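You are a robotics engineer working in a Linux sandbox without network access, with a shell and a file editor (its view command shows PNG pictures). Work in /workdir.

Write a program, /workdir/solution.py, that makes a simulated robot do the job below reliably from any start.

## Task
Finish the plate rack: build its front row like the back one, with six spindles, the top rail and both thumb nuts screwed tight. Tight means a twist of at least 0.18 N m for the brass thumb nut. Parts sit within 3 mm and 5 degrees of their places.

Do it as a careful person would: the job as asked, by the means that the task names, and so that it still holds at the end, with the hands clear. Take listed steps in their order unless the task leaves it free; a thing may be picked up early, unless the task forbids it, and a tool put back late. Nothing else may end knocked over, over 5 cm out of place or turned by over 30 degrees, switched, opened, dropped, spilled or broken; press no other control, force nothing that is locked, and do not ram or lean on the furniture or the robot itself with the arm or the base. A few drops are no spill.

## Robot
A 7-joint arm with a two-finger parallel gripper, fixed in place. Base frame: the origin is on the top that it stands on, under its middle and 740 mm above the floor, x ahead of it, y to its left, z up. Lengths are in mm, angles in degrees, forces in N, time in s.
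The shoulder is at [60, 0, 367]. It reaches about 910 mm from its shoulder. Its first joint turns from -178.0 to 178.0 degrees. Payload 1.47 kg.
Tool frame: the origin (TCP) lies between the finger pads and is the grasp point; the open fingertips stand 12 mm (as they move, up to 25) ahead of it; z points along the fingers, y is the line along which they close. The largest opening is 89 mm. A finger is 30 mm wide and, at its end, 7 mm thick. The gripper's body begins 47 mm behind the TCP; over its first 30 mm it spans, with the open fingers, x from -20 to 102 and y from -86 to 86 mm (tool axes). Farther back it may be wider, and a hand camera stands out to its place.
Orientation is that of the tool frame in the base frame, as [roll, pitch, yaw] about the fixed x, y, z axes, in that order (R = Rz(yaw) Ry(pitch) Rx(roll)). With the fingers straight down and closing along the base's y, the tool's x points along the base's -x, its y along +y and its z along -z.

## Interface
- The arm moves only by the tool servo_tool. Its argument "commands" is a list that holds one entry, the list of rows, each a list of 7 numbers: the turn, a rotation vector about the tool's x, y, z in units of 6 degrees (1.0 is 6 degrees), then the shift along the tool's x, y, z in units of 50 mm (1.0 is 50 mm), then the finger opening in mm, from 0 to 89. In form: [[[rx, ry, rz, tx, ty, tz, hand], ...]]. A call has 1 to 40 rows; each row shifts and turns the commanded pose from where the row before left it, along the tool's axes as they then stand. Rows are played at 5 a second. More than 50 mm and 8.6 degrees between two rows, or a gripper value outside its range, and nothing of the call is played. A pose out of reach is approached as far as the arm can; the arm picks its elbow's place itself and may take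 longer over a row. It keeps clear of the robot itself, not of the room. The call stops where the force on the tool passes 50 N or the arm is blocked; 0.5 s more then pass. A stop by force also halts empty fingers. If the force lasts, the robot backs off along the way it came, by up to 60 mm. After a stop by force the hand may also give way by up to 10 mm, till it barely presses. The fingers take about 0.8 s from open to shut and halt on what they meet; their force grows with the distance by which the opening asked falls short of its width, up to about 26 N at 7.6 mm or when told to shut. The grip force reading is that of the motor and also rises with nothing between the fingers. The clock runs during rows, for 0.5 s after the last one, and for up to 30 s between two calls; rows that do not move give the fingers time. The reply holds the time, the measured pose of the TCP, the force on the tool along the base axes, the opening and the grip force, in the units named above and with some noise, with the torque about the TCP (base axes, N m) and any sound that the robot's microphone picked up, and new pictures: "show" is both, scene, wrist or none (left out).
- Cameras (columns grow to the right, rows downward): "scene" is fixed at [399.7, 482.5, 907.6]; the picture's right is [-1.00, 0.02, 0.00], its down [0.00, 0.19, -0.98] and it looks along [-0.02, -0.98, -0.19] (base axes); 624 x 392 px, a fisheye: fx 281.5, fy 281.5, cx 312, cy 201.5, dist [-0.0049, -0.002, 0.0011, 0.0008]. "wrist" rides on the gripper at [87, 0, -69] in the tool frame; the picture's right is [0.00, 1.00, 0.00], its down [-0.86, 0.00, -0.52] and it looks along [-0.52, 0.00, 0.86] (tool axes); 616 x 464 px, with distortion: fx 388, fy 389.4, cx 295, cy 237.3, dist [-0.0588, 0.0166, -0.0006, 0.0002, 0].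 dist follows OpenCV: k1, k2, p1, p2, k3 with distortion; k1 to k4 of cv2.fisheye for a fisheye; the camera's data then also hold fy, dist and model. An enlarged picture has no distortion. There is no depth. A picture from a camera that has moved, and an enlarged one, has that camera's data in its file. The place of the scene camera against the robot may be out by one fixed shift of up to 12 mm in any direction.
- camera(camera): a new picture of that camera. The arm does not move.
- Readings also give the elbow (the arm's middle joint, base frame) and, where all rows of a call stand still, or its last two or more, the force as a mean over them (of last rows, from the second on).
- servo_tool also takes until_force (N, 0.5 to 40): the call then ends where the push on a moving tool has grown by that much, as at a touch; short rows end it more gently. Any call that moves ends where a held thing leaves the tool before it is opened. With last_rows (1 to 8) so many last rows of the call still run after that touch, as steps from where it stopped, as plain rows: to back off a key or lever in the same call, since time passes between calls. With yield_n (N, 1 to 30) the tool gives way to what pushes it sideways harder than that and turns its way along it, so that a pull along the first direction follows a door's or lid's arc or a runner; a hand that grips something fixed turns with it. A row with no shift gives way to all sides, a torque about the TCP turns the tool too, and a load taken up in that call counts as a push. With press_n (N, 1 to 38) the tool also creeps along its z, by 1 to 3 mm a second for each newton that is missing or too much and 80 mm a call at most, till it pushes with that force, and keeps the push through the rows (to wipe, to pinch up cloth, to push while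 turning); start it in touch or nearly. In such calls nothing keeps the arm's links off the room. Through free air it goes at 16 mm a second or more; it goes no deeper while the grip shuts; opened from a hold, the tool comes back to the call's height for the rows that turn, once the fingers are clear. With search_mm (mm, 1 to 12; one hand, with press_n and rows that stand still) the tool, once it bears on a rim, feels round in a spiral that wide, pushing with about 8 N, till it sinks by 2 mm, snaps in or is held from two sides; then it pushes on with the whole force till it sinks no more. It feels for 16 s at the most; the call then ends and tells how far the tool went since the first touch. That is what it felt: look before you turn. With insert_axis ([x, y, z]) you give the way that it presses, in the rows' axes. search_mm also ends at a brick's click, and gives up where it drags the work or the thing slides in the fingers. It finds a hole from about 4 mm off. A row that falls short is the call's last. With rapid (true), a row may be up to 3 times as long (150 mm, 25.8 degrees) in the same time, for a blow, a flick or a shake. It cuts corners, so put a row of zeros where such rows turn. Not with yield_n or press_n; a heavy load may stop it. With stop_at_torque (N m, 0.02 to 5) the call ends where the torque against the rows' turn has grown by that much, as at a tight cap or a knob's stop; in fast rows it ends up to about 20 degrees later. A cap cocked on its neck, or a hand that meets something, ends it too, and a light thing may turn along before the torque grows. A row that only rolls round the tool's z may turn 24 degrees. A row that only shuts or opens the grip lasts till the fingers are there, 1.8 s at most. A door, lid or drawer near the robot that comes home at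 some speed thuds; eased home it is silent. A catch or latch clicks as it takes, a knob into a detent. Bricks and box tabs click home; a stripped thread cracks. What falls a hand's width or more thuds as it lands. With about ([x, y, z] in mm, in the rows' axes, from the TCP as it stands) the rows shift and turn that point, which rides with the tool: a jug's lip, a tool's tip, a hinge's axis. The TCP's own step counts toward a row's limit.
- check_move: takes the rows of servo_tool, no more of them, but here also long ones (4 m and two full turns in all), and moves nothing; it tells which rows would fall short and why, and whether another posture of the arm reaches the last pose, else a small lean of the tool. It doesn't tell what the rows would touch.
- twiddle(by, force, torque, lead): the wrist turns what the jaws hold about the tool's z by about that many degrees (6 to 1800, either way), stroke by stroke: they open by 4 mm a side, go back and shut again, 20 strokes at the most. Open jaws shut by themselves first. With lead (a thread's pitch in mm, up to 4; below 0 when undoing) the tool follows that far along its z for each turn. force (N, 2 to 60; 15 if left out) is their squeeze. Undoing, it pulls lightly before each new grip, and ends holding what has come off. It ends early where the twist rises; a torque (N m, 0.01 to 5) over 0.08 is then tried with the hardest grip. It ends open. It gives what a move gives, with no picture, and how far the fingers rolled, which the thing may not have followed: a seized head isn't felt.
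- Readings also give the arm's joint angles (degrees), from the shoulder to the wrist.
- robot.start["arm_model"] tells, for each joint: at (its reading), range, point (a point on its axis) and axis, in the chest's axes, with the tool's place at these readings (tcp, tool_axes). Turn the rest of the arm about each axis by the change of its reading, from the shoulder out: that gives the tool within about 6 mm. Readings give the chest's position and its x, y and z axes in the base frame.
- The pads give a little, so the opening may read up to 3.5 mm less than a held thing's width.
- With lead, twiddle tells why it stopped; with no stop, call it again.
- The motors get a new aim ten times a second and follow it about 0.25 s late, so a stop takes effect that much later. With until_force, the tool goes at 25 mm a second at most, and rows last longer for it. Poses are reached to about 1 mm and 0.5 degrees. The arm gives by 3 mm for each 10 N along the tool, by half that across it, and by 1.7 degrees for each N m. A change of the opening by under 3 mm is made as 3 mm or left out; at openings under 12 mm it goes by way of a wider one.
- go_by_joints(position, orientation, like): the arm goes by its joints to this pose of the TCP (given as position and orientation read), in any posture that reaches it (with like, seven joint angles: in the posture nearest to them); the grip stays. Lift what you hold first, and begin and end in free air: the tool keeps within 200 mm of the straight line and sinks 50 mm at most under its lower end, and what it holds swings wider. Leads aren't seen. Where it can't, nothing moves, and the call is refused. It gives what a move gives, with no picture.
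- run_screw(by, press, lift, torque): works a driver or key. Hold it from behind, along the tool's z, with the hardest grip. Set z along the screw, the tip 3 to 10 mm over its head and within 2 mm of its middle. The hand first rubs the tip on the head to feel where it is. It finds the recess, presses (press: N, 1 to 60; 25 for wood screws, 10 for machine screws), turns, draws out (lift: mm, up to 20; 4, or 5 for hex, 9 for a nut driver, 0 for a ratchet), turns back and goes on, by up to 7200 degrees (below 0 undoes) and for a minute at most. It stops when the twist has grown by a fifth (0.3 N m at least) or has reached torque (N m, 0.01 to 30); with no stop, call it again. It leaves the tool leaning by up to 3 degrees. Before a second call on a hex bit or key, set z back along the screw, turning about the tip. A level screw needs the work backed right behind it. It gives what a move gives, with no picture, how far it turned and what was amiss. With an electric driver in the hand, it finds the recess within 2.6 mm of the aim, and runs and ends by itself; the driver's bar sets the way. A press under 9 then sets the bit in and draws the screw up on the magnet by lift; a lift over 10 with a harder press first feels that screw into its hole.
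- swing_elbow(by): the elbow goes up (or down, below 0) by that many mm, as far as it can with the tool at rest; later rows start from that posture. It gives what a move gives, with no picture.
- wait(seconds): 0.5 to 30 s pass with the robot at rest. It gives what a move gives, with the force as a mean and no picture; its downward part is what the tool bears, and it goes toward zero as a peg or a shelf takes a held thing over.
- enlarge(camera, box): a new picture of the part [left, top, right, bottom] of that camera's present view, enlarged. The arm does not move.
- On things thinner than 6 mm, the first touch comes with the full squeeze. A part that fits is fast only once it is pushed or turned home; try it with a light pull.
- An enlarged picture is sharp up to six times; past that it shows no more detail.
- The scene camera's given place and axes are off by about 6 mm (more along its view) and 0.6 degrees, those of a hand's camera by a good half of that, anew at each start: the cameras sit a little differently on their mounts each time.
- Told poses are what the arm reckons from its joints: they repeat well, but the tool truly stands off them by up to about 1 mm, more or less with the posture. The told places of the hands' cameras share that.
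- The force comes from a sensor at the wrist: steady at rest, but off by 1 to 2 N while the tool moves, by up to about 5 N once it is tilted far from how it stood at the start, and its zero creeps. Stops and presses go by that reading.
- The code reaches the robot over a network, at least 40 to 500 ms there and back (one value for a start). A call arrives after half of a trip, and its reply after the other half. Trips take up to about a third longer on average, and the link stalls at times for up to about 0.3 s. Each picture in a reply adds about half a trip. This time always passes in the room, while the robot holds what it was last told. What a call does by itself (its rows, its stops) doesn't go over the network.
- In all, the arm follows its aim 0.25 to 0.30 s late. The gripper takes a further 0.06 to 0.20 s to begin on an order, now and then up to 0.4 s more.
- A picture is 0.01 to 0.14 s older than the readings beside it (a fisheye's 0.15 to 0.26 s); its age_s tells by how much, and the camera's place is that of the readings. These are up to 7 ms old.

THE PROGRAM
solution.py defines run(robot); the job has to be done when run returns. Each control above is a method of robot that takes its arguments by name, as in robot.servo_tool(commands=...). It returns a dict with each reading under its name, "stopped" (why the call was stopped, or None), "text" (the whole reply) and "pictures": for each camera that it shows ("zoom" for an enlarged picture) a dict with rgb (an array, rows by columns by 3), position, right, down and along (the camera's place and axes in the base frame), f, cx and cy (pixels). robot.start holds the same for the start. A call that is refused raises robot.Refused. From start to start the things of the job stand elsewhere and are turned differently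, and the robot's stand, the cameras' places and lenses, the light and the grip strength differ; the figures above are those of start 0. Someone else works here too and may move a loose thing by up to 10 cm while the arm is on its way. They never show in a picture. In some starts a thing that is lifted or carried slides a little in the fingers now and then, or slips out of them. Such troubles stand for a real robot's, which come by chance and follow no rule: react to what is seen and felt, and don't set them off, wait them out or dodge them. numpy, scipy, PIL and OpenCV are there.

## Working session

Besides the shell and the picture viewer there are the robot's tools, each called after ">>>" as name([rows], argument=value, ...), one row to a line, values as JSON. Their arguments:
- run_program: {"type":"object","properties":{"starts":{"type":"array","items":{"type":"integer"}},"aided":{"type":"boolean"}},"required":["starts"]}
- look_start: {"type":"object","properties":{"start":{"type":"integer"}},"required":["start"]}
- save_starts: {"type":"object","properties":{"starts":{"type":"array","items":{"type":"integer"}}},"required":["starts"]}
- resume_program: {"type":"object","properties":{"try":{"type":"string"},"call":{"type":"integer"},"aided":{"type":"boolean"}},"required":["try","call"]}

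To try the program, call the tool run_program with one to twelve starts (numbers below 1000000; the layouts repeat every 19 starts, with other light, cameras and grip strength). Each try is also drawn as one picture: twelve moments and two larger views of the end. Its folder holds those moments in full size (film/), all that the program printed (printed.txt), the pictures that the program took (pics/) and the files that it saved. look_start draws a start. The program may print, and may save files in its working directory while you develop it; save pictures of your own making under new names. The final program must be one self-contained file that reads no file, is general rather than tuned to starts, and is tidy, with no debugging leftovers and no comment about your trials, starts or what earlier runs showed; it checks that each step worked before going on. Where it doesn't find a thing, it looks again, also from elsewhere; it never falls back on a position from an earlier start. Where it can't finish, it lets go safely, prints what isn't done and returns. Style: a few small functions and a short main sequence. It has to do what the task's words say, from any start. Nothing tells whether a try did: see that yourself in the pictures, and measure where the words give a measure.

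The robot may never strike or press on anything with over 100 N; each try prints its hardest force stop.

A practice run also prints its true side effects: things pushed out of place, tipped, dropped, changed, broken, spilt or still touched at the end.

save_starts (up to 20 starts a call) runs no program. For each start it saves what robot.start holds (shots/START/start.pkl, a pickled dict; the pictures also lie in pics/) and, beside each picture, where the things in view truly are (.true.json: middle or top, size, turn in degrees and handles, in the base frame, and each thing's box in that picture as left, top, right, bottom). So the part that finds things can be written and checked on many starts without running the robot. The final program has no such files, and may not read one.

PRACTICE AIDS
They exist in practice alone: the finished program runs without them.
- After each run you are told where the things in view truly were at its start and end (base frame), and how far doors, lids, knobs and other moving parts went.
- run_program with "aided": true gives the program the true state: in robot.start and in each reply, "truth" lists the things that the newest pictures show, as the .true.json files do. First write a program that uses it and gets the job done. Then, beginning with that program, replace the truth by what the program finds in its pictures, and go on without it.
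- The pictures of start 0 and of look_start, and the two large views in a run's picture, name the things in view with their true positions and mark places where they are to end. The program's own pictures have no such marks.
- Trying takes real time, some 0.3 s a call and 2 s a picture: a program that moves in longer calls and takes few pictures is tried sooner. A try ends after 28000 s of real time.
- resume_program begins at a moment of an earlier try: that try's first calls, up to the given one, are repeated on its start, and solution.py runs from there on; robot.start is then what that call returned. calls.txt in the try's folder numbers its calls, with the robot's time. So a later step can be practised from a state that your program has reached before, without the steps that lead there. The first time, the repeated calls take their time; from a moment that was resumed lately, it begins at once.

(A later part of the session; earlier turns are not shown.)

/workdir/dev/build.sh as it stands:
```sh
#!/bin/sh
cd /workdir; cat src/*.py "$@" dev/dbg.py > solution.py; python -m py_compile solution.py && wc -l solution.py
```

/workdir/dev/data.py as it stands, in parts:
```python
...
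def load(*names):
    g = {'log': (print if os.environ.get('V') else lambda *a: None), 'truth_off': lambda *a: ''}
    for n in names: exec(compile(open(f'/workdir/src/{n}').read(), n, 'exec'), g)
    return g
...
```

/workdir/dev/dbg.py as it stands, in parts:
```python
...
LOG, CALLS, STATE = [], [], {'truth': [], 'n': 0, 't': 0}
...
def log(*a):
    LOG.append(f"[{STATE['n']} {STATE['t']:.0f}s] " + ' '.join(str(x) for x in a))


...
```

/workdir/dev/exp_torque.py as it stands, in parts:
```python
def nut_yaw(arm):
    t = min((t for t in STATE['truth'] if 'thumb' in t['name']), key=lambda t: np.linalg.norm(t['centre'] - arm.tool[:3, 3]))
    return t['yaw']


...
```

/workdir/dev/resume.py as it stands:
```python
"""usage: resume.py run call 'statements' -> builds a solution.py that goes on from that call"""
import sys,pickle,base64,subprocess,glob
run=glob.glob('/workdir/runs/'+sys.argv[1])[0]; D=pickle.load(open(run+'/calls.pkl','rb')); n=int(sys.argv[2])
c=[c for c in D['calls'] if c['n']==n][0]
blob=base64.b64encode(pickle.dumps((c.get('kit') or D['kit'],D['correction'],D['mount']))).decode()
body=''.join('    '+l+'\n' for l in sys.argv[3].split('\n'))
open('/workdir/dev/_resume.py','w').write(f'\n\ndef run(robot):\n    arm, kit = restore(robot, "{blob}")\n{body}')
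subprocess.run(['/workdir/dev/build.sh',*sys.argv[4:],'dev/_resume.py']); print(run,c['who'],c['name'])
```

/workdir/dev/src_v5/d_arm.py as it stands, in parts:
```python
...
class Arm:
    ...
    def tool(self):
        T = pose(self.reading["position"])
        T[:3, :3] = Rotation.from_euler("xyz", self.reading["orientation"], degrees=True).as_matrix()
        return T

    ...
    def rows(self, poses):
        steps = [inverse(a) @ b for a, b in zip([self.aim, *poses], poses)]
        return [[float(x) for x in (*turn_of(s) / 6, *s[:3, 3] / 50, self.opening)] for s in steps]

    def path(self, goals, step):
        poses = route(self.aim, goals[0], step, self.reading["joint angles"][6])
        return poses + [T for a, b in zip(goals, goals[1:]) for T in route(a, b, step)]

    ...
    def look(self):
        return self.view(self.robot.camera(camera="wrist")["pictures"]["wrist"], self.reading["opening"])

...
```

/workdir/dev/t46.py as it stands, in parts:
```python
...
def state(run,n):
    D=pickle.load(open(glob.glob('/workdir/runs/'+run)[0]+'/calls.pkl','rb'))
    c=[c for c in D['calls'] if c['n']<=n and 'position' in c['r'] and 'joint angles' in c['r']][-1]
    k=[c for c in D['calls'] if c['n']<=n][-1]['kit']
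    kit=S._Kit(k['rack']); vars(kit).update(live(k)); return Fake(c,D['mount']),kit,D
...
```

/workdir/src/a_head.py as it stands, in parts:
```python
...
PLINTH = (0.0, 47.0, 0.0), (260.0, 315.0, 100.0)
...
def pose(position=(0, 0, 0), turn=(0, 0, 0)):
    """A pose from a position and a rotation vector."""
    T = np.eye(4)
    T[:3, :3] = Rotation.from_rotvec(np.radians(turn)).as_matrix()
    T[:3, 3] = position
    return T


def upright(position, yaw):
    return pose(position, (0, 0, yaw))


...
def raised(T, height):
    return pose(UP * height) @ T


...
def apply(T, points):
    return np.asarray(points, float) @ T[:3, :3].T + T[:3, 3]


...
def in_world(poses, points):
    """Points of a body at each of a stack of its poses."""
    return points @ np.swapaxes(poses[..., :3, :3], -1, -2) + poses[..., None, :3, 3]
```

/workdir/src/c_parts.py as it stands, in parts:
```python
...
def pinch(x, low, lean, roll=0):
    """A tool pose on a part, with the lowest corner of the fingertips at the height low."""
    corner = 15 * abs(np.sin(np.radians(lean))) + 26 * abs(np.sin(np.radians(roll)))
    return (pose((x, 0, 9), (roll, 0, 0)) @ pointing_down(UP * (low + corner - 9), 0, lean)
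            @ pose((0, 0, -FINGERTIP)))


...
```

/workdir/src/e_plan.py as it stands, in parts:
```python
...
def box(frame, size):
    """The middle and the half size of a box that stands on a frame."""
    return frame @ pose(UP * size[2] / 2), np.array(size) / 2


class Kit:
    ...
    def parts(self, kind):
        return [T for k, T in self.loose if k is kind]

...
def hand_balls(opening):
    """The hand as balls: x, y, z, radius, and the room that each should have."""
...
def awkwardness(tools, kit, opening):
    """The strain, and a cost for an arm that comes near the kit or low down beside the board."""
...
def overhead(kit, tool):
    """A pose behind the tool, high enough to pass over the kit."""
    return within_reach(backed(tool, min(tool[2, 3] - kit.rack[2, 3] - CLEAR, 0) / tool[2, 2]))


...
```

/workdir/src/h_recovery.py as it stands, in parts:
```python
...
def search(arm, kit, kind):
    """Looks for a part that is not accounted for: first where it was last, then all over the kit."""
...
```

>>> resume_program(try="035_start129", call=324, aided=true)

```text
start 129: the program ran to its end; ended at 1149 s after 322 calls; force stops 0; side effects: none; picture: runs/037_start129/film.png
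truly, at the start (base frame, mm): plate rack middle [585.0, 88.0, 231.0], turned 87.0 degrees; maple spindle middle [646.0, -156.0, 220.0], turned 87.0 degrees; maple spindle middle [576.0, -152.0, 220.0], turned 87.0 degrees; maple spindle middle [506.0, -148.0, 220.0], turned 87.0 degrees; maple spindle middle [674.0, 323.0, 220.0], turned 87.0 degrees; maple spindle middle [604.0, 327.0, 220.0], turned 87.0 degrees; maple spindle middle [534.0, 331.0, 220.0], turned 87.0 degrees; walnut top rail middle [740.0, 79.0, 153.0], turned 87.0 degrees; brass thumb nut middle [721.0, -161.0, 142.0], turned 87.0 degrees; brass thumb nut middle [749.0, 319.0, 142.0], turned 87.0 degrees
truly, at the end (base frame, mm): plate rack middle [587.0, 88.0, 231.0], turned 86.0 degrees; maple spindle middle [642.0, 22.0, 224.0], turned 131.0 degrees; maple spindle middle [645.0, 64.0, 224.0], turned 131.0 degrees; maple spindle middle [640.0, -20.0, 224.0], turned 71.0 degrees; maple spindle middle [651.0, 147.0, 224.0], turned 87.0 degrees; maple spindle middle [648.0, 105.0, 224.0], turned 86.0 degrees; maple spindle middle [653.0, 189.0, 224.0], turned 71.0 degrees; walnut top rail middle [647.0, 85.0, 303.0], turned 86.0 degrees; brass thumb nut middle [637.0, -62.0, 320.0], turned 79.0 degrees; brass thumb nut middle [656.0, 231.0, 320.0], turned 83.0 degrees; plate rack kit board middle [620.0, 85.0, 139.0], turned 87.0 degrees
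end 320 1148.6
```

```bash
cd /workdir; cat runs/037_start129/log.txt | cut -c1-700
```

```text
[2 738s]   ! twiddle ['screw', 'torque_trial'] the twist at the wrist rose to the torque asked for {'fingers rolled': '183.0'} [654.0, 230.5, 339.0] 38.0 
[2 738s] T 0.1 the twist at the wrist rose to the torque asked for 183.0 4 -56.0 98.0
[147 902s] CURVE [0.004, 0.005] 3:0:-0.04~0.06 6:0:-0.05~0.05 9:-1:-0.10~0.04 12:0:0.06~0.07 15:1:0.08~0.06 17:3:0.07~0.06 20:5:0.09~0.08 23:7:0.14~0.07 26:9:0.12~0.05 30:9:0.09~0.06 33:9:0.10~0.08 36:9:0.05~0.06 39:9:0.02~0.07 42:9:-0.01~0.05 45:9:-0.07~0.08
[149 917s]   ! twiddle ['screw', 'torque_trial'] the twist at the wrist rose to the torque asked for {'fingers rolled': '1.0'} [654.4, 230.7, 338.4] 38.0 
[149 917s] T 0.2 the twist at the wrist rose to the torque asked for 1.0 2 89.0 89.0
[235 1016s] CURVE [-0.006, 0.005] 2:0:0.13~0.09 6:0:0.05~0.04 9:0:0.03~0.03 12:0:0.00~0.06 15:0:-0.03~0.06 18:0:-0.05~0.06 21:0:-0.00~0.06 23:0:0.13~0.07
[237 1053s]   ! twiddle ['screw', 'torque_trial'] the twist at the wrist rose to the torque asked for {'fingers rolled': '232.0'} [655.9, 231.4, 337.5] 38.0 
[237 1053s] T 0.27 the twist at the wrist rose to the torque asked for 232.0 6 89.0 84.0
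[319 1147s] CURVE [-0.008, 0.004] 2:1:0.15~0.07 5:1:0.13~0.04 8:1:0.09~0.05 11:1:0.13~0.03 15:1:0.10~0.05 18:1:0.04~0.04 21:1:0.00~0.04 24:1:-0.07~0.04
```

```bash
cd /workdir; export OMP_NUM_THREADS=1; cat > dev/t55.py <<'E'
import pickle,glob,sys
for run in sorted(glob.glob('runs/035_*')+glob.glob('runs/030_*')):
    try: D=pickle.load(open(run+'/calls.pkl','rb'))
    except Exception: continue
    f=max(c['r'].get('finger_force',0) or 0 for c in D['calls'])
    tw=[(c['n'],int(float(c['r']['fingers rolled'])),c['r']['strokes'],'S' if c['r']['stopped'] else '') for c in D['calls'] if c['name']=='twiddle']
    print(run[5:],round(f,1),tw)
E
python dev/t55.py; python - <<'E'
import pickle
D=pickle.load(open('/workdir/runs/035_start129/calls.pkl','rb'))
print([c for c in D['calls'] if c['n']==325][0]['r']['text'])
print([c for c in D['calls'] if c['n']==324][0]['r']['text'])
E
```

```text
030_start11 28.6 [(357, 1050, 7, ''), (358, 890, 6, ''), (359, 233, 4, 'S'), (390, 1040, 7, ''), (391, 900, 6, ''), (392, 232, 4, 'S')]
030_start3 28.5 [(334, 1060, 7, ''), (335, 900, 6, ''), (336, 450, 8, 'S'), (369, 1070, 7, ''), (370, 900, 6, ''), (371, 325, 4, 'S')]
030_start33 28.6 [(314, 1060, 7, ''), (315, 910, 6, ''), (316, 495, 7, 'S'), (345, 1060, 7, ''), (346, 890, 6, ''), (347, 900, 7, ''), (348, 354, 7, 'S')]
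030_start46 28.6 [(418, 1080, 7, ''), (419, 890, 6, ''), (420, 363, 7, 'S'), (445, 960, 6, ''), (446, 900, 6, ''), (447, 307, 4, 'S')]
030_start47 28.5 [(407, 1080, 7, ''), (408, 900, 6, ''), (409, 541, 8, 'S'), (435, 1050, 7, ''), (436, 900, 6, ''), (437, 288, 6, 'S')]
030_start53 28.6 [(326, 1070, 7, ''), (327, 900, 6, ''), (328, 599, 8, ''), (329, 154, 5, 'S'), (354, 1050, 7, ''), (355, 910, 6, ''), (356, 206, 4, 'S')]
035_start123 28.7 [(319, 1060, 7, ''), (320, 920, 6, ''), (321, 182, 4, 'S'), (356, 1050, 7, ''), (357, 900, 6, ''), (358, 231, 4, 'S')]
035_start124 26.5 [(289, 1080, 7, ''), (290, 890, 6, ''), (291, 527, 8, ''), (292, 29, 2, 'S'), (363, 1070, 7, ''), (364, 900, 6, ''), (365, 182, 4, 'S')]
035_start125 28.8 [(336, 1080, 7, ''), (337, 900, 6, ''), (338, 183, 4, 'S'), (367, 1050, 7, ''), (368, 900, 6, ''), (369, 223, 4, 'S')]
035_start126 27.7 [(281, 1070, 7, ''), (282, 900, 6, ''), (283, 207, 4, 'S'), (312, 1060, 7, ''), (313, 900, 6, ''), (314, 206, 4, 'S')]
035_start127 27.6 [(401, 1080, 7, ''), (402, 900, 6, ''), (403, 721, 7, ''), (404, 203, 4, 'S'), (520, 1050, 7, ''), (521, 900, 6, ''), (522, 231, 4, 'S')]
035_start128 24.5 [(343, 1060, 7, ''), (344, 910, 6, ''), (345, 206, 4, 'S'), (381, 1060, 7, ''), (382, 890, 6, ''), (383, 206, 4, 'S')]
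035_start129 28.6 [(291, 1070, 7, ''), (292, 900, 6, ''), (293, 183, 4, 'S'), (323, 1050, 7, ''), (324, 910, 6, ''), (325, 207, 4, 'S')]
035_start130 20.8 [(334, 1080, 7, ''), (335, 900, 6, ''), (336, 721, 7, ''), (337, 58, 2, 'S'), (368, 1060, 7, ''), (369, 940, 6, ''), (370, 469, 7, ''), (371, 486, 8, ''), (372, 493, 7, ''), (373, 486, 10, 'S')]
035_start131 24.9 [(292, 1070, 7, ''), (293, 890, 6, ''), (294, 450, 8, 'S'), (322, 1060, 7, ''), (323, 900, 6, ''), (324, 206, 4, 'S')]
035_start132 27.8 []
035_start133 28.5 [(314, 1070, 7, ''), (315, 900, 6, ''), (316, 204, 4, 'S'), (345, 1060, 7, ''), (346, 900, 6, ''), (347, 204, 4, 'S')]
035_start134 23.9 [(295, 1070, 7, ''), (296, 900, 6, ''), (297, 535, 8, ''), (298, 194, 5, 'S'), (330, 1070, 7, ''), (331, 900, 6, ''), (332, 263, 6, 'S')]
time_s: 737.6
position: [653.5, 229.8, 339.0]
orientation: [-179.7, 0.0, 55.6]
ft_force: [0.0, 0.1, 0.0]
mean force: [-0.12, 0.25, -0.04]
ft_torque: [-0.03, -0.02, 0.01]
opening: 38.0
finger_force: 0.0
joint angles: [12.4, 35.5, 13.7, 66.4, -7.7, 79.2, -30.5]
elbow: [264.0, 57.9, 575.9]
chest position: [0.0, 0.0, 367.0]
chest axes: [[1.0, 0.0, 0.0], [0.0, 1.0, 0.0], [0.0, 0.0, 1.0]]
fingers rolled: 207.0
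strokes: 4
stopped: the twist at the wrist rose to the torque asked for
time_s: 704.4
position: [654.1, 230.3, 340.7]
orientation: [179.4, 0.0, -145.6]
ft_force: [0.0, -0.1, 0.1]
mean force: [-0.07, -0.04, 0.0]
ft_torque: [0.0, -0.03, 0.0]
opening: 38.3
finger_force: 0.1
joint angles: [32.6, 36.2, -18.6, 65.8, 11.6, 79.9, 161.0]
elbow: [247.9, 100.8, 573.9]
chest position: [0.0, 0.0, 367.0]
chest axes: [[1.0, 0.0, 0.0], [0.0, 1.0, 0.0], [0.0, 0.0, 1.0]]
fingers rolled: 910.0
strokes: 6
```

```bash
cd /workdir; export OMP_NUM_THREADS=1; cat >> dev/exp_torque.py <<'E'


def stairs(arm, torques):
    start = arm.tool
    for torque, by in torques:
        arm.look()
        before = nut_yaw(arm)
        r = arm.reading = arm.robot.twiddle(by=by, lead=1.0, torque=torque)
        arm.aim, arm.opening = arm.tool, r['opening']
        arm.look()
        log('T', torque, 'S' if r['stopped'] else '-', r['fingers rolled'], r['strokes'], before, nut_yaw(arm), r.get('heard'), (arm.tool[:3, 3] - start[:3, 3]).round(1))
E
python dev/resume.py '035_start129' 324 'stairs(arm, [(0.05,400),(0.07,200),(0.1,200),(0.13,200),(0.16,200),(0.19,200),(0.22,200),(0.25,200),(0.28,200),(0.32,200),(0.36,200),(0.42,200),(0.6,200),(1.5,400),(1.5,400)])' dev/exp_torque.py
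```

```text
1703 solution.py
/workdir/runs/035_start129 ['screw', 'screw_down', 'persist'] twiddle
```

>>> resume_program(try="035_start129", call=324, aided=true)

```text
start 129: the program ran to its end; ended at 1048 s after 47 calls; force stops 0; side effects: none; picture: runs/038_start129/film.png
truly, at the start (base frame, mm): plate rack middle [585.0, 88.0, 231.0], turned 87.0 degrees; maple spindle middle [646.0, -156.0, 220.0], turned 87.0 degrees; maple spindle middle [576.0, -152.0, 220.0], turned 87.0 degrees; maple spindle middle [506.0, -148.0, 220.0], turned 87.0 degrees; maple spindle middle [674.0, 323.0, 220.0], turned 87.0 degrees; maple spindle middle [604.0, 327.0, 220.0], turned 87.0 degrees; maple spindle middle [534.0, 331.0, 220.0], turned 87.0 degrees; walnut top rail middle [740.0, 79.0, 153.0], turned 87.0 degrees; brass thumb nut middle [721.0, -161.0, 142.0], turned 87.0 degrees; brass thumb nut middle [749.0, 319.0, 142.0], turned 87.0 degrees
truly, at the end (base frame, mm): plate rack middle [586.0, 90.0, 231.0], turned 86.0 degrees; maple spindle middle [642.0, 23.0, 224.0], turned 131.0 degrees; maple spindle middle [645.0, 65.0, 224.0], turned 131.0 degrees; maple spindle middle [640.0, -19.0, 224.0], turned 71.0 degrees; maple spindle middle [650.0, 149.0, 224.0], turned 87.0 degrees; maple spindle middle [648.0, 107.0, 224.0], turned 86.0 degrees; maple spindle middle [653.0, 191.0, 224.0], turned 71.0 degrees; walnut top rail middle [647.0, 87.0, 303.0], turned 86.0 degrees; brass thumb nut middle [637.0, -60.0, 320.0], turned 80.0 degrees; brass thumb nut middle [656.0, 233.0, 320.0], turned 66.0 degrees; plate rack kit board middle [620.0, 86.0, 139.0], turned 87.0 degrees
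end 45 1047.6
```

```bash
cd /workdir; grep ' T ' runs/038_start129/log.txt | cut -c1-200
```

```text
[3 740s] T 0.05 S 183.0 4 -56.0 106.0 None [-0.3  0.2 -0.6]
[6 752s] T 0.07 S 1.0 2 106.0 104.0 None [-0.3  0.3 -0.8]
[9 764s] T 0.1 S 2.0 2 104.0 103.0 None [-0.3  0.3 -1.1]
[12 776s] T 0.13 S 2.0 2 103.0 98.0 None [-0.3  0.3 -1.7]
[15 788s] T 0.16 S 1.0 2 98.0 95.0 None [-0.3  0.4 -2. ]
[18 801s] T 0.19 S 1.0 2 95.0 90.0 None [-0.2  0.6 -2.2]
[21 813s] T 0.22 S 1.0 2 90.0 89.0 None [-0.1  0.9 -2.1]
[24 847s] T 0.25 S 143.0 5 89.0 88.0 None [-0.7  1.  -3.3]
[27 874s] T 0.28 S 172.0 4 88.0 82.0 None [-0.1  1.5 -3.2]
[30 902s] T 0.32 - 200.0 4 82.0 78.0 None [-0.7  1.8 -3.1]
[33 932s] T 0.36 S 120.0 4 78.0 75.0 None [-0.1  1.5 -3.3]
[36 960s] T 0.42 S 160.0 4 75.0 73.0 None [ 0.4  1.9 -3.3]
[39 980s] T 0.6 - 200.0 3 73.0 71.0 None [ 1.1  1.9 -3.2]
[42 1019s] T 1.5 - 400.0 6 71.0 68.0 None [ 1.   1.9 -3.1]
[45 1048s] T 1.5 - 400.0 3 68.0 66.0 None [ 1.3  2.6 -3.1]
```

```bash
cd /workdir; export OMP_NUM_THREADS=1; python - <<'E'
import pickle,re,collections
D=pickle.load(open('/workdir/runs/035_start132/calls.pkl','rb'))
cs=[c for c in D['calls'] if c['name']=='check_move' and 'choose_grasp' in c['who']]
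n0=[c['n'] for c in cs if 'would fall' in str(c['r'])]
print(n0[:80])
for c in cs:
    if c['n'] in n0[:63:6]: print(c['n'], c['r']['text'][:420].replace('\n',' | '))
c=[c for c in D['calls'] if c['n']==n0[0]-1][0]; print(c['n'],c['name'],c['who'])
E
grep -n -E 'regrasp|option top|stock' runs/035_start132/log.txt | head -8 | cut -c1-400; cat dev/t46.py | head -50
```

```text
[248, 249, 250, 251, 252, 253, 254, 255, 256, 257, 258, 259, 260, 261, 262, 263, 264, 265, 266, 267, 268, 269, 270, 271, 272, 273, 274, 275, 276, 277, 278, 279, 280, 281, 282, 283, 284, 285, 286, 287, 288, 289, 290, 291, 292, 293, 294, 295, 296, 297, 298, 299, 300, 301, 302, 303, 304, 305, 306, 307, 308, 309, 310, 340, 341, 342, 343, 344, 345, 346, 347, 348, 349, 350, 351, 352, 353, 354, 355, 356]
248 would fall short: row 20, 21 (row 20: the arm would meet the robot's body; short by 35.0 mm and 0.0 degrees; no clear posture reaches the last pose from here; it does with the tool turned by [-21.0, -20.0, 9.0] degrees about the base axes)
254 would fall short: row 20 (row 20: the arm would meet the robot's body; short by 40.0 mm and 0.0 degrees; no clear posture reaches the last pose from here; it does with the tool turned by [-2.0, 27.0, -12.0] degrees about the base axes)
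260 would fall short: row 20, 21 (row 20: the arm would meet the robot's body; short by 25.0 mm and 0.0 degrees; no clear posture reaches the last pose from here; it does with the tool turned by [-1.0, 27.0, -12.0] degrees about the base axes)
266 would fall short: row 16, 17 (row 16: the arm would meet the robot's body; short by 10.0 mm and 0.0 degrees; no clear posture reaches the last pose from here; it does with the tool turned by [0.0, 30.0, 0.0] degrees about the base axes)
272 would fall short: row 20, 21 (row 20: the arm would meet the robot's body; short by 35.0 mm and 0.0 degrees; no clear posture reaches the last pose from here)
278 would fall short: row 22, 23 (row 22: the arm would meet the robot's body; short by 10.0 mm and 0.0 degrees; no clear posture reaches the last pose from here; it does with the tool turned by [-1.0, 29.0, -6.0] degrees about the base axes)
284 would fall short: row 23, 24 (row 23: the arm would meet the robot's body; short by 24.0 mm and 0.0 degrees; no clear posture reaches the last pose from here; it does with the tool turned by [0.0, 30.0, 0.0] degrees about the base axes)
290 would fall short: row 20, 21 (row 20: the arm would meet the robot's body; short by 34.0 mm and 0.0 degrees; no clear posture reaches the last pose from here)
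296 would fall short: row 20, 21 (row 20: the arm would meet the robot's body; short by 34.0 mm and 0.0 degrees; no clear posture reaches the last pose from here)
302 would fall short: row 16, 17 (row 16: the arm would meet the robot's body; short by 22.0 mm and 0.0 degrees; no clear posture reaches the last pose from here; it does with the tool turned by [0.0, 30.0, 0.0] degrees about the base axes)
308 would fall short: row 25, 26 (row 25: the arm would meet the robot's body; short by 26.0 mm and 0.0 degrees; no clear posture reaches the last pose from here; it does with the tool turned by [0.0, 29.0, 6.0] degrees about the base axes)
247 camera ['look', 'look_from', 'recheck_rack', 'put_on_top', 'persist']
7:[29 52s] stock 6 [('spi', -240.0, 65.0, -0.0), ('spi', -240.0, -75.0, -0.0), ('spi', -240.0, -5.0, -0.0), ('thu', -255.0, -143.0, 0.0), ('spi', 240.0, -5.0, -0.0), ('spi', 240.0, 65.0, -0.0), ('spi', 240.0, -75.0, -0.0), ('thu', 240.0, -151.0, 0.0), ('top', -0.0, -155.0, 10.0)]
53:[402 441s] regrasp options 1667 1031
54:[403 441s] regrasp 0.7 0.7 0.7 leans [-30, -30] tip at [42.5 -0.   0. ] rest [   0.1 -155.    10. ] 0 [-19.  40.  -7.]
58:[503 539s] regrasp options 1575 1038
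59:[504 539s] regrasp 0.7 0.7 0.7 leans [-30, -30] tip at [42.5  0.   0. ] rest [   0.1 -155.    10. ] 0 [-19.  40.  -7.]
63:[607 641s] regrasp options 1625 1034
64:[608 641s] regrasp 0.7 0.7 0.7 leans [-30, -30] tip at [42.5  0.   0. ] rest [   0.1 -155.    10. ] 0 [-19.  40.  -7.]
68:[705 737s] regrasp options 1570 1037
"""offline planning on a recorded state"""
import sys,pickle,glob,time,numpy as np
sys.path.insert(0,'/workdir'); import solution as S; from solution import *
def live(v):
    if isinstance(v,str) and v[:1]=='@': return getattr(S,v[1:])
    if isinstance(v,(list,tuple)): return type(v)(live(x) for x in v)
    if isinstance(v,dict): return {live(a):live(b) for a,b in v.items()}
    return v
class Fake(S._Arm):
    def __init__(s,c,mount):
        s.reading=c['r']; s.aim=s.tool; s.mount=mount; s.opening=89; s.correction=np.eye(4); s.load=None
    def can_reach(s,goals):
        P=np.array(s.path(goals,45)); sp,ah=stretch(P); r,b,t=posture(P)[2]
        return sp.max()<640 and sp.min()>140 and b.min()>5 and b.max()<175
def state(run,n):
    D=pickle.load(open(glob.glob('/workdir/runs/'+run)[0]+'/calls.pkl','rb'))
    c=[c for c in D['calls'] if c['n']<=n and 'position' in c['r'] and 'joint angles' in c['r']][-1]
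    k=[c for c in D['calls'] if c['n']<=n][-1]['kit']
    kit=S._Kit(k['rack']); vars(kit).update(live(k)); return Fake(c,D['mount']),kit,D
if __name__=='__main__':
    arm,kit,D=state('031_start103',335)
    print([ (k.name,apply(inverse(kit.rack),T[:3,3]).round()) for k,T in kit.fallen])
    part=kit.suspect; arm.opening=23
    fr,g,sl=pinches(Spindle,part); c=sl+awkwardness(g,kit,23)
    for k in np.argsort(c)[:12]:
        balls=hand_balls(23); way=[*column(kit,g[k])[::-1],g[k]]
        cen=in_world(np.array(arm.path(way,10)),balls[:,:3])
        print(round(c[k],1),'strain',strain(g[k]).round(1),'tip',apply(inverse(kit.rack),apply(g[k],UP*25)).round(),'z',g[k][:3,2].round(2),stretch(g[k]),np.round(posture(g[k])[2]),'path',crowding(cen,*balls[:,3:].T,kit.boxes()).max().round(1))
    print([x['r'].get('text','')[:200] for x in D['calls'] if 333<=x['n']<=336])
```

```bash
cd /workdir; export OMP_NUM_THREADS=1; cat > dev/exp_body.py <<'E'


def body_map(arm, kit):
    part = kit.parts(Rail)[0]
    arm.opening = 35
    out = []
    rng = np.random.default_rng(0)
    for _ in range(500):
        flip, x, lean, roll, low = rng.choice([0, 180]), rng.uniform(-90, 90), rng.uniform(-40, 40), rng.uniform(-20, 20), rng.uniform(-7, 4)
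        g = pose((rng.uniform(-15, 25), 0, 0)) @ part @ upright((0, 0, 0), flip) @ pinch(x, low, lean, roll)
        h = raised(g, 80)
        poses = arm.path([overhead(kit, h), h], 60) + [raised(g, z) for z in (60, 40, 30, 20, 10, 0)]
        if len(poses) > 40: continue
        text = arm.robot.check_move(commands=[arm.rows(poses)])['text']
        out.append((g, (flip, x, lean, roll, low), len(poses), text))
    STATE['extra'] = out
E
python dev/resume.py '035_start132' 247 'body_map(arm, kit)' dev/exp_body.py
```

```text
1673 solution.py
/workdir/runs/035_start132 ['look', 'look_from', 'recheck_rack', 'put_on_top', 'persist'] camera
```

>>> resume_program(try="035_start132", call=247, aided=true)

```text
start 132: the program ran to its end; ended at 493 s after 500 calls; force stops 0; side effects: none; picture: runs/039_start132/film.png
truly, at the start (base frame, mm): plate rack middle [344.0, 158.0, 111.0], turned -89.0 degrees; maple spindle middle [266.0, 398.0, 100.0], turned -89.0 degrees; maple spindle middle [336.0, 398.0, 100.0], turned -89.0 degrees; maple spindle middle [406.0, 399.0, 100.0], turned -89.0 degrees; maple spindle middle [271.0, -82.0, 100.0], turned -89.0 degrees; maple spindle middle [341.0, -82.0, 100.0], turned -89.0 degrees; maple spindle middle [411.0, -81.0, 100.0], turned -89.0 degrees; walnut top rail middle [189.0, 157.0, 33.0], turned -89.0 degrees; brass thumb nut middle [198.0, 412.0, 22.0], turned 54.0 degrees; brass thumb nut middle [196.0, -83.0, 22.0], turned -89.0 degrees; plate rack kit board middle [309.0, 158.0, 19.0], turned -89.0 degrees; cup hinge middle [520.0, 535.0, 22.0], turned -94.0 degrees; cup hinge middle [570.0, 533.0, 22.0], turned -88.0 degrees
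truly, at the end (base frame, mm): plate rack middle [344.0, 158.0, 111.0], turned -89.0 degrees; maple spindle middle [283.0, 220.0, 104.0], turned -104.0 degrees; maple spindle middle [283.0, 178.0, 104.0], turned -104.0 degrees; maple spindle middle [283.0, 262.0, 104.0], turned -90.0 degrees; maple spindle middle [284.0, 94.0, 104.0], turned -44.0 degrees; maple spindle middle [284.0, 136.0, 104.0], turned -45.0 degrees; maple spindle middle [284.0, 52.0, 104.0], turned -32.0 degrees; walnut top rail middle [189.0, 157.0, 33.0], turned -89.0 degrees; brass thumb nut middle [198.0, 412.0, 22.0], turned 54.0 degrees; brass thumb nut middle [196.0, -83.0, 22.0], turned -89.0 degrees; plate rack kit board middle [309.0, 158.0, 19.0], turned -89.0 degrees
end 500 352.2
```

```bash
cd /workdir; export OMP_NUM_THREADS=1; cat > dev/t56.py <<'E'
import sys,pickle,re,numpy as np
sys.path.insert(0,'/workdir/dev'); from t46 import *
D=pickle.load(open('/workdir/runs/039_start132/calls.pkl','rb')); E=D['extra']
arm,kit,_=state('035_start132',247)
rows=[]
for g,p,n,text in E:
    m=re.search(r'row (\d+): ([^;]*); short by ([\d.]+)',text)
    if m: rows.append((g,p,n-int(m.group(1)),m.group(2),float(m.group(3))))
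    else: rows.append((g,p,None,'ok',0))
import collections
print(collections.Counter((r[1][0],r[3]) for r in rows))
pickle.dump(rows,open('/workdir/dev/body.pkl','wb'))
import matplotlib; matplotlib.use('Agg')
E
python dev/t56.py 2>&1 | tail -3; python - <<'E'
import sys,pickle,numpy as np
sys.path.insert(0,'/workdir/dev'); from t46 import *
rows=pickle.load(open('/workdir/dev/body.pkl','rb'))
arm,kit,_=state('035_start132',247)
for flip in (0,180):
  print('flip',flip)
  R=[r for r in rows if r[1][0]==flip]
  for r in sorted(R,key=lambda r:r[0][1,3]-80*r[0][1,2])[::4]:
    g=r[0]; hub=apply(g,(0,0,-80))
    print(g[:3,3].round(),'z',g[:3,2].round(2),'x',g[:3,0].round(1),'body',hub.round(), r[2], r[3][:30], r[4], awkwardness(g,kit,35).round(1))
E
```

```text
    import matplotlib; matplotlib.use('Agg')
    ^^^^^^^^^^^^^^^^^
ModuleNotFoundError: No module named 'matplotlib'
flip 0
[207.  60.  53.] z [-0.2  0.6 -0.8] x [-0.2 -0.8 -0.6] body [227.  11. 113.] 1 the arm would meet the robot's 12.0 220.4
[180.  60.  58.] z [ 0.2  0.5 -0.9] x [ 0.1 -0.9 -0.4] body [162.  23. 126.] 8 joint 2, 4 at its end (1 is at 18.0 72.1
[202.  81.  49.] z [-0.1  0.6 -0.8] x [-0.1 -0.8 -0.6] body [208.  30. 111.] 6 the arm would meet the robot's 51.0 394.7
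[171.  75.  53.] z [ 0.3  0.3 -0.9] x [ 0.1 -0.9 -0.3] body [146.  48. 124.] 9 joint 4 at its end (1 is at th 10.0 305.9
[197.  97.  59.] z [-0.2  0.5 -0.8] x [-0.1 -0.9 -0.5] body [209.  57. 127.] 0 the arm would meet the robot's 6.0 29.6
[212.  82.  57.] z [-0.2  0.3 -0.9] x [-0.  -1.  -0.3] body [230.  62. 132.] None ok 0 222.5
[182.  95.  52.] z [ 0.2  0.4 -0.9] x [ 0.1 -0.9 -0.3] body [163.  67. 124.] 8 joint 2, 4 at its end (1 is at 17.0 50.6
[192.  74.  52.] z [ 0.2  0.1 -1. ] x [ 0.  -1.  -0.1] body [178.  69. 131.] 7 joint 2, 4 at its end (1 is at 16.0 245.5
[194. 121.  53.] z [-0.2  0.6 -0.8] x [-0.2 -0.8 -0.6] body [211.  71. 114.] 3 the arm would meet the robot's 11.0 22.1
[210.  99.  48.] z [-0.1  0.3 -1. ] x [-0.  -1.  -0.3] body [215.  76. 125.] 6 the arm would meet the robot's 24.0 222.0
[201.  70.  48.] z [-0.1 -0.1 -1. ] x [ 0.  -1.   0.1] body [205.  81. 127.] 1 the arm would meet the robot's 8.0 229.4
[205. 125.  53.] z [ 0.   0.5 -0.8] x [ 0.  -0.8 -0.5] body [203.  83. 121.] 7 the arm would meet the robot's 12.0 223.9
[207.  90.  54.] z [ 0.2  0.1 -1. ] x [ 0. -1. -0.] body [189.  87. 131.] 7 joint 2, 4, 7 at its end (1 is 9.0 234.5
[193.  87.  51.] z [-0.  -0.1 -1. ] x [ 0. -1.  0.] body [194.  91. 131.] 6 the arm would meet the robot's 14.0 18.2
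[214. 139.  55.] z [-0.2  0.6 -0.8] x [-0.2 -0.8 -0.6] body [232.  92. 117.] None ok 0 242.2
[203. 129.  49.] z [-0.   0.4 -0.9] x [-0.  -0.9 -0.4] body [205.  97. 122.] 6 the arm would meet the robot's 50.0 286.0
[191. 134.  55.] z [ 0.2  0.4 -0.9] x [ 0.1 -0.9 -0.4] body [178. 101. 127.] 8 the arm would meet the robot's 9.0 246.5
[207. 122.  54.] z [-0.1  0.2 -1. ] x [-0.  -1.  -0.2] body [216. 107. 132.] None ok 0 223.0
[216. 149.  60.] z [-0.3  0.5 -0.8] x [-0.1 -0.9 -0.4] body [237. 111. 128.] None ok 0 248.9
[204.  90.  49.] z [-0.1 -0.3 -0.9] x [ 0.  -1.   0.3] body [211. 113. 126.] 0 the arm would meet the robot's 10.0 231.3
[196. 102.  59.] z [-0.2 -0.2 -1. ] x [ 0.  -1.   0.2] body [210. 119. 136.] None ok 0 21.3
[173.  99.  54.] z [ 0.2 -0.3 -0.9] x [-0.  -1.   0.3] body [159. 123. 129.] 6 joint 4, 7 at its end (1 is at 27.0 245.2
[205. 167.  49.] z [ 0.   0.5 -0.9] x [ 0.  -0.9 -0.5] body [203. 127. 118.] 6 the arm would meet the robot's 53.0 935.1
[188. 158.  58.] z [ 0.1  0.4 -0.9] x [ 0.1 -0.9 -0.4] body [177. 129. 132.] 7 joint 4 at its end (1 is at th 19.0 30.3
[179.  88.  59.] z [ 0.1 -0.6 -0.8] x [-0.1 -0.8  0.6] body [167. 133. 125.] 5 the arm would meet the robot's 14.0 126.9
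[212.  94.  56.] z [-0.1 -0.5 -0.9] x [ 0.1 -0.9  0.5] body [218. 133. 126.] None ok 0 230.7
[190. 152.  55.] z [ 0.2  0.2 -0.9] x [ 0.1 -1.  -0.2] body [173. 136. 131.] 7 the arm would meet the robot's 25.0 256.2
[184. 162.  52.] z [ 0.2  0.3 -0.9] x [ 0.1 -1.  -0.3] body [168. 138. 127.] 7 the arm would meet the robot's 45.0 41.2
[174. 176.  63.] z [ 0.3  0.5 -0.8] x [ 0.2 -0.9 -0.4] body [150. 139. 129.] 8 joint 4, 7 at its end (1 is at 26.0 56.6
[202. 124.  61.] z [-0.3 -0.2 -0.9] x [ 0.1 -1.   0.2] body [227. 140. 135.] None ok 0 97.5
[184. 100.  48.] z [ 0.1 -0.6 -0.8] x [-0.  -0.8  0.5] body [180. 144. 115.] 5 the arm would meet the robot's 18.0 90.2
[168. 195.  61.] z [ 0.3  0.6 -0.8] x [ 0.2 -0.8 -0.6] body [147. 146. 121.] 7 the arm would meet the robot's 37.0 72.4
[209. 145.  58.] z [-0.3 -0.1 -1. ] x [ 0. -1.  0.] body [231. 149. 135.] None ok 0 131.8
[176. 190.  53.] z [ 0.2  0.5 -0.8] x [ 0.1 -0.9 -0.5] body [163. 150. 121.] 8 the arm would meet the robot's 4.0 248.6
[201. 155.  47.] z [-0.   0.1 -1. ] x [ 0. -1. -0.] body [205. 151. 127.] 1 the arm would meet the robot's 9.0 225.9
[200. 172.  58.] z [ 0.3  0.2 -0.9] x [ 0.1 -1.  -0.2] body [177. 154. 132.] 7 joint 4, 7 at its end (1 is at 20.0 242.5
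[191. 135.  50.] z [-0.1 -0.3 -0.9] x [ 0.  -1.   0.3] body [198. 159. 126.] 4 the arm would meet the robot's 15.0 13.2
[179. 170.  51.] z [ 0.   0.1 -1. ] x [ 0.  -1.  -0.1] body [177. 163. 131.] 6 the arm would meet the robot's 22.0 246.9
[188. 206.  55.] z [-0.2  0.5 -0.8] x [-0.1 -0.9 -0.5] body [204. 165. 122.] 4 the arm would meet the robot's 16.0 118.0
[186. 139.  50.] z [-0.1 -0.4 -0.9] x [ 0.1 -0.9  0.4] body [196. 170. 123.] 5 the arm would meet the robot's 5.0 153.0
[191. 180.  57.] z [-0.1  0.1 -1. ] x [-0.  -1.  -0.1] body [202. 173. 136.] 4 the arm would meet the robot's 5.0 6.4
[188. 204.  55.] z [ 0.1  0.3 -0.9] x [ 0.1 -0.9 -0.3] body [176. 176. 129.] 7 the arm would meet the robot's 8.0 53.2
[175. 180.  49.] z [ 0.2  0.  -1. ] x [ 0. -1. -0.] body [159. 179. 128.] 6 joint 4, 7 at its end (1 is at 35.0 241.5
[183. 155.  56.] z [-0.  -0.4 -0.9] x [ 0.  -0.9  0.4] body [184. 184. 130.] 5 the arm would meet the robot's 5.0 148.6
[194. 176.  56.] z [ 0.1 -0.1 -1. ] x [-0.  -1.   0.1] body [183. 186. 135.] 4 the arm would meet the robot's 20.0 244.1
[192. 214.  60.] z [ 0.3  0.3 -0.9] x [ 0.1 -0.9 -0.3] body [167. 188. 131.] 7 joint 4, 7 at its end (1 is at 22.0 247.6
[184. 208.  51.] z [ 0.2  0.2 -0.9] x [ 0.1 -1.  -0.2] body [168. 190. 127.] 6 joint 4, 7 at its end (1 is at 50.0 31.7
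[182. 219.  53.] z [ 0.2  0.3 -0.9] x [ 0.1 -1.  -0.3] body [165. 194. 128.] 7 joint 4, 7 at its end (1 is at 5.0 41.4
[180. 178.  61.] z [ 0.3 -0.2 -0.9] x [-0.1 -1.   0.2] body [158. 198. 135.] 5 the arm would meet the robot's 18.0 19.6
[209. 231.  50.] z [ 0.1  0.4 -0.9] x [ 0.1 -0.9 -0.4] body [199. 200. 123.] 2 the arm would meet the robot's 10.0 1015.8
[195. 154.  51.] z [ 0.1 -0.6 -0.8] x [-0.1 -0.8  0.6] body [185. 204. 113.] 5 the arm would meet the robot's 9.0 336.7
[177. 160.  55.] z [ 0.2 -0.6 -0.8] x [-0.1 -0.8  0.6] body [164. 210. 117.] 5 the arm would meet the robot's 19.0 254.1
[194. 238.  49.] z [-0.   0.3 -1. ] x [ 0.  -1.  -0.3] body [196. 217. 126.] 2 the arm would meet the robot's 8.0 128.1
[204. 225.  47.] z [-0.1  0.1 -1. ] x [ 0.  -1.  -0.1] body [210. 220. 126.] 0 the arm would meet the robot's 10.0 224.2
[176. 195.  56.] z [ 0.2 -0.4 -0.9] x [-0.1 -0.9  0.4] body [162. 223. 129.] 5 the arm would meet the robot's 15.0 237.6
[197. 192.  62.] z [-0.3 -0.5 -0.8] x [ 0.2 -0.9  0.4] body [221. 229. 129.] None ok 0 107.6
[211. 229.  51.] z [-0.2 -0.1 -1. ] x [ 0.  -1.   0.1] body [229. 236. 129.] None ok 0 221.1
[191. 199.  47.] z [-0.  -0.6 -0.8] x [ 0.  -0.8  0.6] body [193. 245. 113.] 4 the arm would meet the robot's 21.0 20.5
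[210. 239.  50.] z [-0.2 -0.1 -1. ] x [ 0.  -1.   0.1] body [229. 250. 126.] None ok 0 221.0
[204. 225.  56.] z [-0.1 -0.4 -0.9] x [ 0.1 -0.9  0.4] body [217. 260. 127.] None ok 0 225.4
[200. 226.  60.] z [ 0.2 -0.5 -0.8] x [-0.1 -0.9  0.5] body [181. 267. 126.] 4 the arm would meet the robot's 17.0 231.0
[187. 243.  56.] z [-0.1 -0.3 -0.9] x [ 0.1 -0.9  0.3] body [198. 271. 130.] None ok 0 29.2
[183. 234.  54.] z [ 0.  -0.5 -0.9] x [ 0.  -0.9  0.5] body [182. 273. 124.] 4 the arm would meet the robot's 20.0 48.9
[195. 254.  61.] z [ 0.3 -0.4 -0.9] x [-0.1 -0.9  0.3] body [171. 282. 132.] 3 the arm would meet the robot's 10.0 226.2
[180. 248.  57.] z [-0.2 -0.6 -0.8] x [ 0.2 -0.8  0.6] body [197. 298. 117.] None ok 0 410.1
flip 180
[201.  57.  47.] z [-0.   0.6 -0.8] x [0.  0.8 0.6] body [204.   8. 110.] 7 the arm would meet the robot's 6.0 1027.0
[189.  57.  59.] z [ 0.3  0.4 -0.9] x [-0.1  0.9  0.4] body [164.  26. 129.] 8 joint 2, 4 at its end (1 is at 24.0 280.7
[210.  86.  54.] z [-0.1  0.6 -0.8] x [0.1 0.8 0.6] body [218.  37. 117.] None ok 0 242.3
[175.  82.  50.] z [ 0.   0.4 -0.9] x [-0.   0.9  0.4] body [172.  50. 123.] 7 joint 2, 4 at its end (1 is at 43.0 261.4
[196.  89.  56.] z [ 0.1  0.4 -0.9] x [-0.1  0.9  0.4] body [185.  59. 129.] 7 joint 2, 4 at its end (1 is at 45.0 245.1
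[212.  99.  55.] z [-0.2  0.4 -0.9] x [0.1 0.9 0.4] body [230.  67. 126.] None ok 0 223.4
[176. 113.  60.] z [ 0.3  0.5 -0.8] x [-0.2  0.9  0.4] body [152.  74. 126.] 8 joint 4 at its end (1 is at th 38.0 108.0
[188. 125.  56.] z [-0.1  0.6 -0.8] x [0.1 0.8 0.6] body [197.  78. 120.] 6 the arm would meet the robot's 43.0 42.0
[181. 126.  61.] z [ 0.3  0.5 -0.8] x [-0.2  0.8  0.5] body [160.  82. 125.] 8 joint 4 at its end (1 is at th 34.0 57.0
[195. 127.  57.] z [-0.2  0.5 -0.8] x [0.1 0.9 0.5] body [213.  86. 123.] 3 the arm would meet the robot's 6.0 20.5
[211.  84.  47.] z [ 0.1 -0.1 -1. ] x [-0.   1.  -0.1] body [205.  93. 127.] 6 the arm would meet the robot's 12.0 654.7
[180. 132.  61.] z [ 0.3  0.5 -0.8] x [-0.2  0.9  0.4] body [156.  95. 128.] 8 joint 4 at its end (1 is at th 35.0 59.2
[215. 154.  59.] z [-0.2  0.6 -0.8] x [0.1 0.8 0.6] body [230. 104. 120.] None ok 0 228.3
[209. 133.  49.] z [-0.   0.3 -0.9] x [-0.   0.9  0.3] body [209. 106. 125.] 6 joint 4 at its end (1 is at th 37.0 293.7
[184. 145.  49.] z [-0.   0.4 -0.9] x [-0.   0.9  0.4] body [184. 110. 121.] 7 the arm would meet the robot's 27.0 71.1
[215.  84.  54.] z [-0.3 -0.4 -0.9] x [-0.1  0.9 -0.4] body [237. 118. 124.] None ok 0 292.8
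[180.  83.  58.] z [-0.2 -0.5 -0.9] x [-0.1  0.9 -0.5] body [195. 121. 127.] 4 the arm would meet the robot's 14.0 222.3
[176. 121.  47.] z [ 0.1 -0.1 -1. ] x [-0.  1. -0.] body [168. 125. 127.] 6 joint 4 at its end (1 is at th 21.0 244.5
[197.  83.  59.] z [ 0.3 -0.6 -0.8] x [ 0.2  0.8 -0.6] body [175. 130. 120.] 4 the arm would meet the robot's 11.0 258.2
[196. 141.  50.] z [ 0.1  0.1 -1. ] x [-0.   1.   0.1] body [188. 134. 130.] 6 joint 4 at its end (1 is at th 22.0 248.7
[181. 104.  52.] z [ 0.1 -0.4 -0.9] x [ 0.   0.9 -0.4] body [177. 137. 125.] 5 the arm would meet the robot's 12.0 238.0
[204.  95.  47.] z [-0.  -0.6 -0.8] x [-0.   0.8 -0.6] body [208. 140. 114.] 2 the arm would meet the robot's 5.0 824.5
[197. 128.  57.] z [-0.3 -0.2 -0.9] x [-0.1  1.  -0.2] body [218. 142. 133.] None ok 0 43.5
[180.  96.  57.] z [ 0.2 -0.6 -0.8] x [ 0.2  0.8 -0.6] body [159. 144. 118.] 5 the arm would meet the robot's 19.0 34.3
[190. 108.  53.] z [ 0.2 -0.5 -0.8] x [ 0.1  0.9 -0.5] body [171. 146. 121.] 5 the arm would meet the robot's 12.0 237.2
[184. 131.  53.] z [-0.3 -0.2 -0.9] x [-0.1  1.  -0.2] body [209. 148. 127.] 4 the arm would meet the robot's 11.0 226.9
[183. 121.  53.] z [-0.1 -0.4 -0.9] x [-0.   0.9 -0.4] body [189. 153. 126.] 5 the arm would meet the robot's 5.0 229.9
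[187. 145.  46.] z [ 0.  -0.1 -1. ] x [-0.   1.  -0.1] body [186. 157. 125.] 5 the arm would meet the robot's 13.0 18.5
[195. 120.  57.] z [-0.1 -0.5 -0.9] x [-0.1  0.9 -0.5] body [207. 158. 126.] 3 the arm would meet the robot's 9.0 9.0
[167. 146.  62.] z [ 0.3 -0.2 -0.9] x [ 0.1  1.  -0.2] body [142. 163. 136.] 5 the arm would meet the robot's 14.0 22.3
[187. 158.  54.] z [-0.1 -0.1 -1. ] x [-0.   1.  -0.1] body [192. 165. 133.] 4 the arm would meet the robot's 20.0 25.7
[195. 168.  54.] z [-0.1  0.  -1. ] x [-0.  1.  0.] body [201. 166. 133.] 4 the arm would meet the robot's 10.0 103.8
[181. 184.  52.] z [-0.1  0.2 -1. ] x [0.  1.  0.2] body [191. 168. 129.] 4 the arm would meet the robot's 20.0 228.8
[206. 193.  52.] z [-0.2  0.3 -0.9] x [0.  1.  0.3] body [220. 170. 127.] None ok 0 221.6
[202. 211.  46.] z [ 0.   0.5 -0.9] x [-0.   0.9  0.5] body [202. 171. 116.] 2 the arm would meet the robot's 12.0 1037.2
[209. 143.  53.] z [ 0.1 -0.3 -0.9] x [ 0.   0.9 -0.3] body [198. 172. 127.] 2 the arm would meet the robot's 8.0 221.4
[195. 216.  55.] z [-0.2  0.5 -0.8] x [0.1 0.9 0.5] body [213. 174. 120.] 3 the arm would meet the robot's 10.0 23.0
[174. 146.  54.] z [ 0.1 -0.4 -0.9] x [ 0.   0.9 -0.4] body [165. 175. 128.] 5 the arm would meet the robot's 12.0 237.4
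[181. 154.  55.] z [-0.  -0.3 -1. ] x [-0.   1.  -0.3] body [182. 177. 131.] 5 the arm would meet the robot's 5.0 231.8
[173. 188.  55.] z [ 0.2  0.1 -1. ] x [-0.   1.   0.1] body [158. 180. 133.] 5 the arm would meet the robot's 14.0 243.7
[183. 147.  61.] z [-0.2 -0.5 -0.9] x [-0.1  0.9 -0.4] body [201. 184. 130.] 4 the arm would meet the robot's 9.0 220.7
[189. 173.  61.] z [-0.3 -0.1 -0.9] x [-0.1  1.  -0.1] body [216. 186. 135.] 3 the arm would meet the robot's 9.0 220.5
[187. 147.  54.] z [ 0.1 -0.5 -0.9] x [ 0.   0.9 -0.5] body [184. 188. 123.] 5 the arm would meet the robot's 9.0 15.7
[198. 148.  51.] z [-0.  -0.5 -0.8] x [-0.   0.9 -0.5] body [200. 190. 119.] 2 the arm would meet the robot's 7.0 222.0
[190. 227.  58.] z [-0.1  0.4 -0.9] x [0.  0.9 0.4] body [200. 194. 130.] 3 the arm would meet the robot's 7.0 4.9
[177. 191.  52.] z [-0.1 -0.1 -1. ] x [-0.   1.  -0.1] body [185. 196. 132.] 4 the arm would meet the robot's 20.0 232.9
[175. 179.  57.] z [ 0.2 -0.2 -0.9] x [ 0.   1.  -0.2] body [158. 198. 132.] 5 the arm would meet the robot's 14.0 237.6
[193. 206.  48.] z [-0.1  0.  -1. ] x [-0.  1.  0.] body [199. 204. 128.] 4 the arm would meet the robot's 16.0 37.8
[202. 185.  49.] z [ 0.1 -0.3 -0.9] x [ 0.   0.9 -0.3] body [196. 210. 125.] 2 the arm would meet the robot's 10.0 712.5
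[198. 185.  54.] z [-0.2 -0.4 -0.9] x [-0.1  0.9 -0.4] body [212. 216. 126.] 0 the arm would meet the robot's 6.0 220.5
[214. 175.  51.] z [-0.1 -0.5 -0.8] x [-0.1  0.8 -0.5] body [224. 218. 117.] None ok 0 220.4
[219. 223.  58.] z [-0.3  0.  -0.9] x [-0.  1.  0.] body [244. 223. 134.] None ok 0 457.1
[178. 194.  51.] z [-0.2 -0.4 -0.9] x [-0.1  0.9 -0.4] body [192. 225. 123.] 4 the arm would meet the robot's 20.0 1008.9
[173. 222.  55.] z [ 0.1 -0.1 -1. ] x [-0.   1.  -0.1] body [165. 230. 134.] 5 the arm would meet the robot's 6.0 224.0
[195. 241.  49.] z [-0.2 -0.1 -1. ] x [-0.   1.  -0.1] body [212. 249. 127.] None ok 0 208.3
[203. 240.  57.] z [ 0.3 -0.2 -0.9] x [ 0.   1.  -0.2] body [181. 255. 132.] None ok 0 220.7
[194. 217.  51.] z [ 0.1 -0.6 -0.8] x [ 0.   0.8 -0.6] body [188. 262. 117.] 4 the arm would meet the robot's 21.0 220.4
[173. 251.  51.] z [-0.  -0.2 -1. ] x [-0.   1.  -0.2] body [174. 269. 129.] None ok 0 220.8
[191. 252.  50.] z [ 0.  -0.3 -0.9] x [-0.   0.9 -0.4] body [190. 280. 125.] None ok 0 15.3
[191. 248.  52.] z [-0.2 -0.6 -0.8] x [-0.1  0.8 -0.6] body [206. 294. 116.] None ok 0 138.9
[192. 254.  60.] z [ 0.2 -0.6 -0.8] x [ 0.1  0.8 -0.6] body [176. 303. 122.] None ok 0 220.4
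```

```bash
cd /workdir; export OMP_NUM_THREADS=1; cat > dev/t57.py <<'E'
import sys,pickle,numpy as np
sys.path.insert(0,'/workdir/dev'); from t46 import *
from scipy.optimize import minimize, differential_evolution
rows=pickle.load(open('/workdir/dev/body.pkl','rb'))
Z=[0,10,20,30,40,60,80]
T,y=[],[]
for g,p,k,why,short in rows:
    if why=='ok': T+=[g,raised(g,20)]; y+=[0,0]
    elif 'body' in why and k<=5:
        T.append(raised(g,Z[k])); y.append(1)
        T.append(raised(g,Z[k+1])); y.append(0)
T=np.array(T); y=np.array(y); print(len(y),y.mean())
mid,half=box(pose(PLINTH[0]),PLINTH[1])
def dist(pts):
    c=in_world(T,pts); o=np.maximum(abs(c-mid[:3,3])-half,0); return np.linalg.norm(o,axis=-1)
def model(p):
    z0,r0,z1,w,r1,x1=p
    a=dist(np.array([(0,0,z) for z in np.linspace(z0,-200,12)])).min(1)-r0
    b=dist(np.array([(x1,s*w,z1) for s in np.linspace(-1,1,5)])).min(1)-r1
    return np.minimum(a,b)
def loss(p):
    d=model(p); return np.mean(np.log1p(np.exp(np.clip((2*y-1)*d/2,-30,30))))
r=differential_evolution(loss,[(-120,30),(20,110),(-120,20),(0,90),(10,110),(-30,60)],seed=1,maxiter=60,popsize=12)
print(r.x.round(),r.fun,np.mean((model(r.x)<0)==y))
b=hand_balls(35); d=(dist(b[:,:3])-b[:,3]).min(1)
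for t in (0,10,15,20,25,30,40): print(t,np.mean((d<t)==y))
E
python dev/t57.py
```

```text
686 0.32215743440233235
[-29.  70. -71.  38.  50.   3.] 0.29130561109683184 0.8775510204081632
0 0.6778425655976676
10 0.7244897959183674
15 0.7259475218658892
20 0.7157434402332361
25 0.7055393586005831
30 0.6443148688046647
40 0.4446064139941691
```

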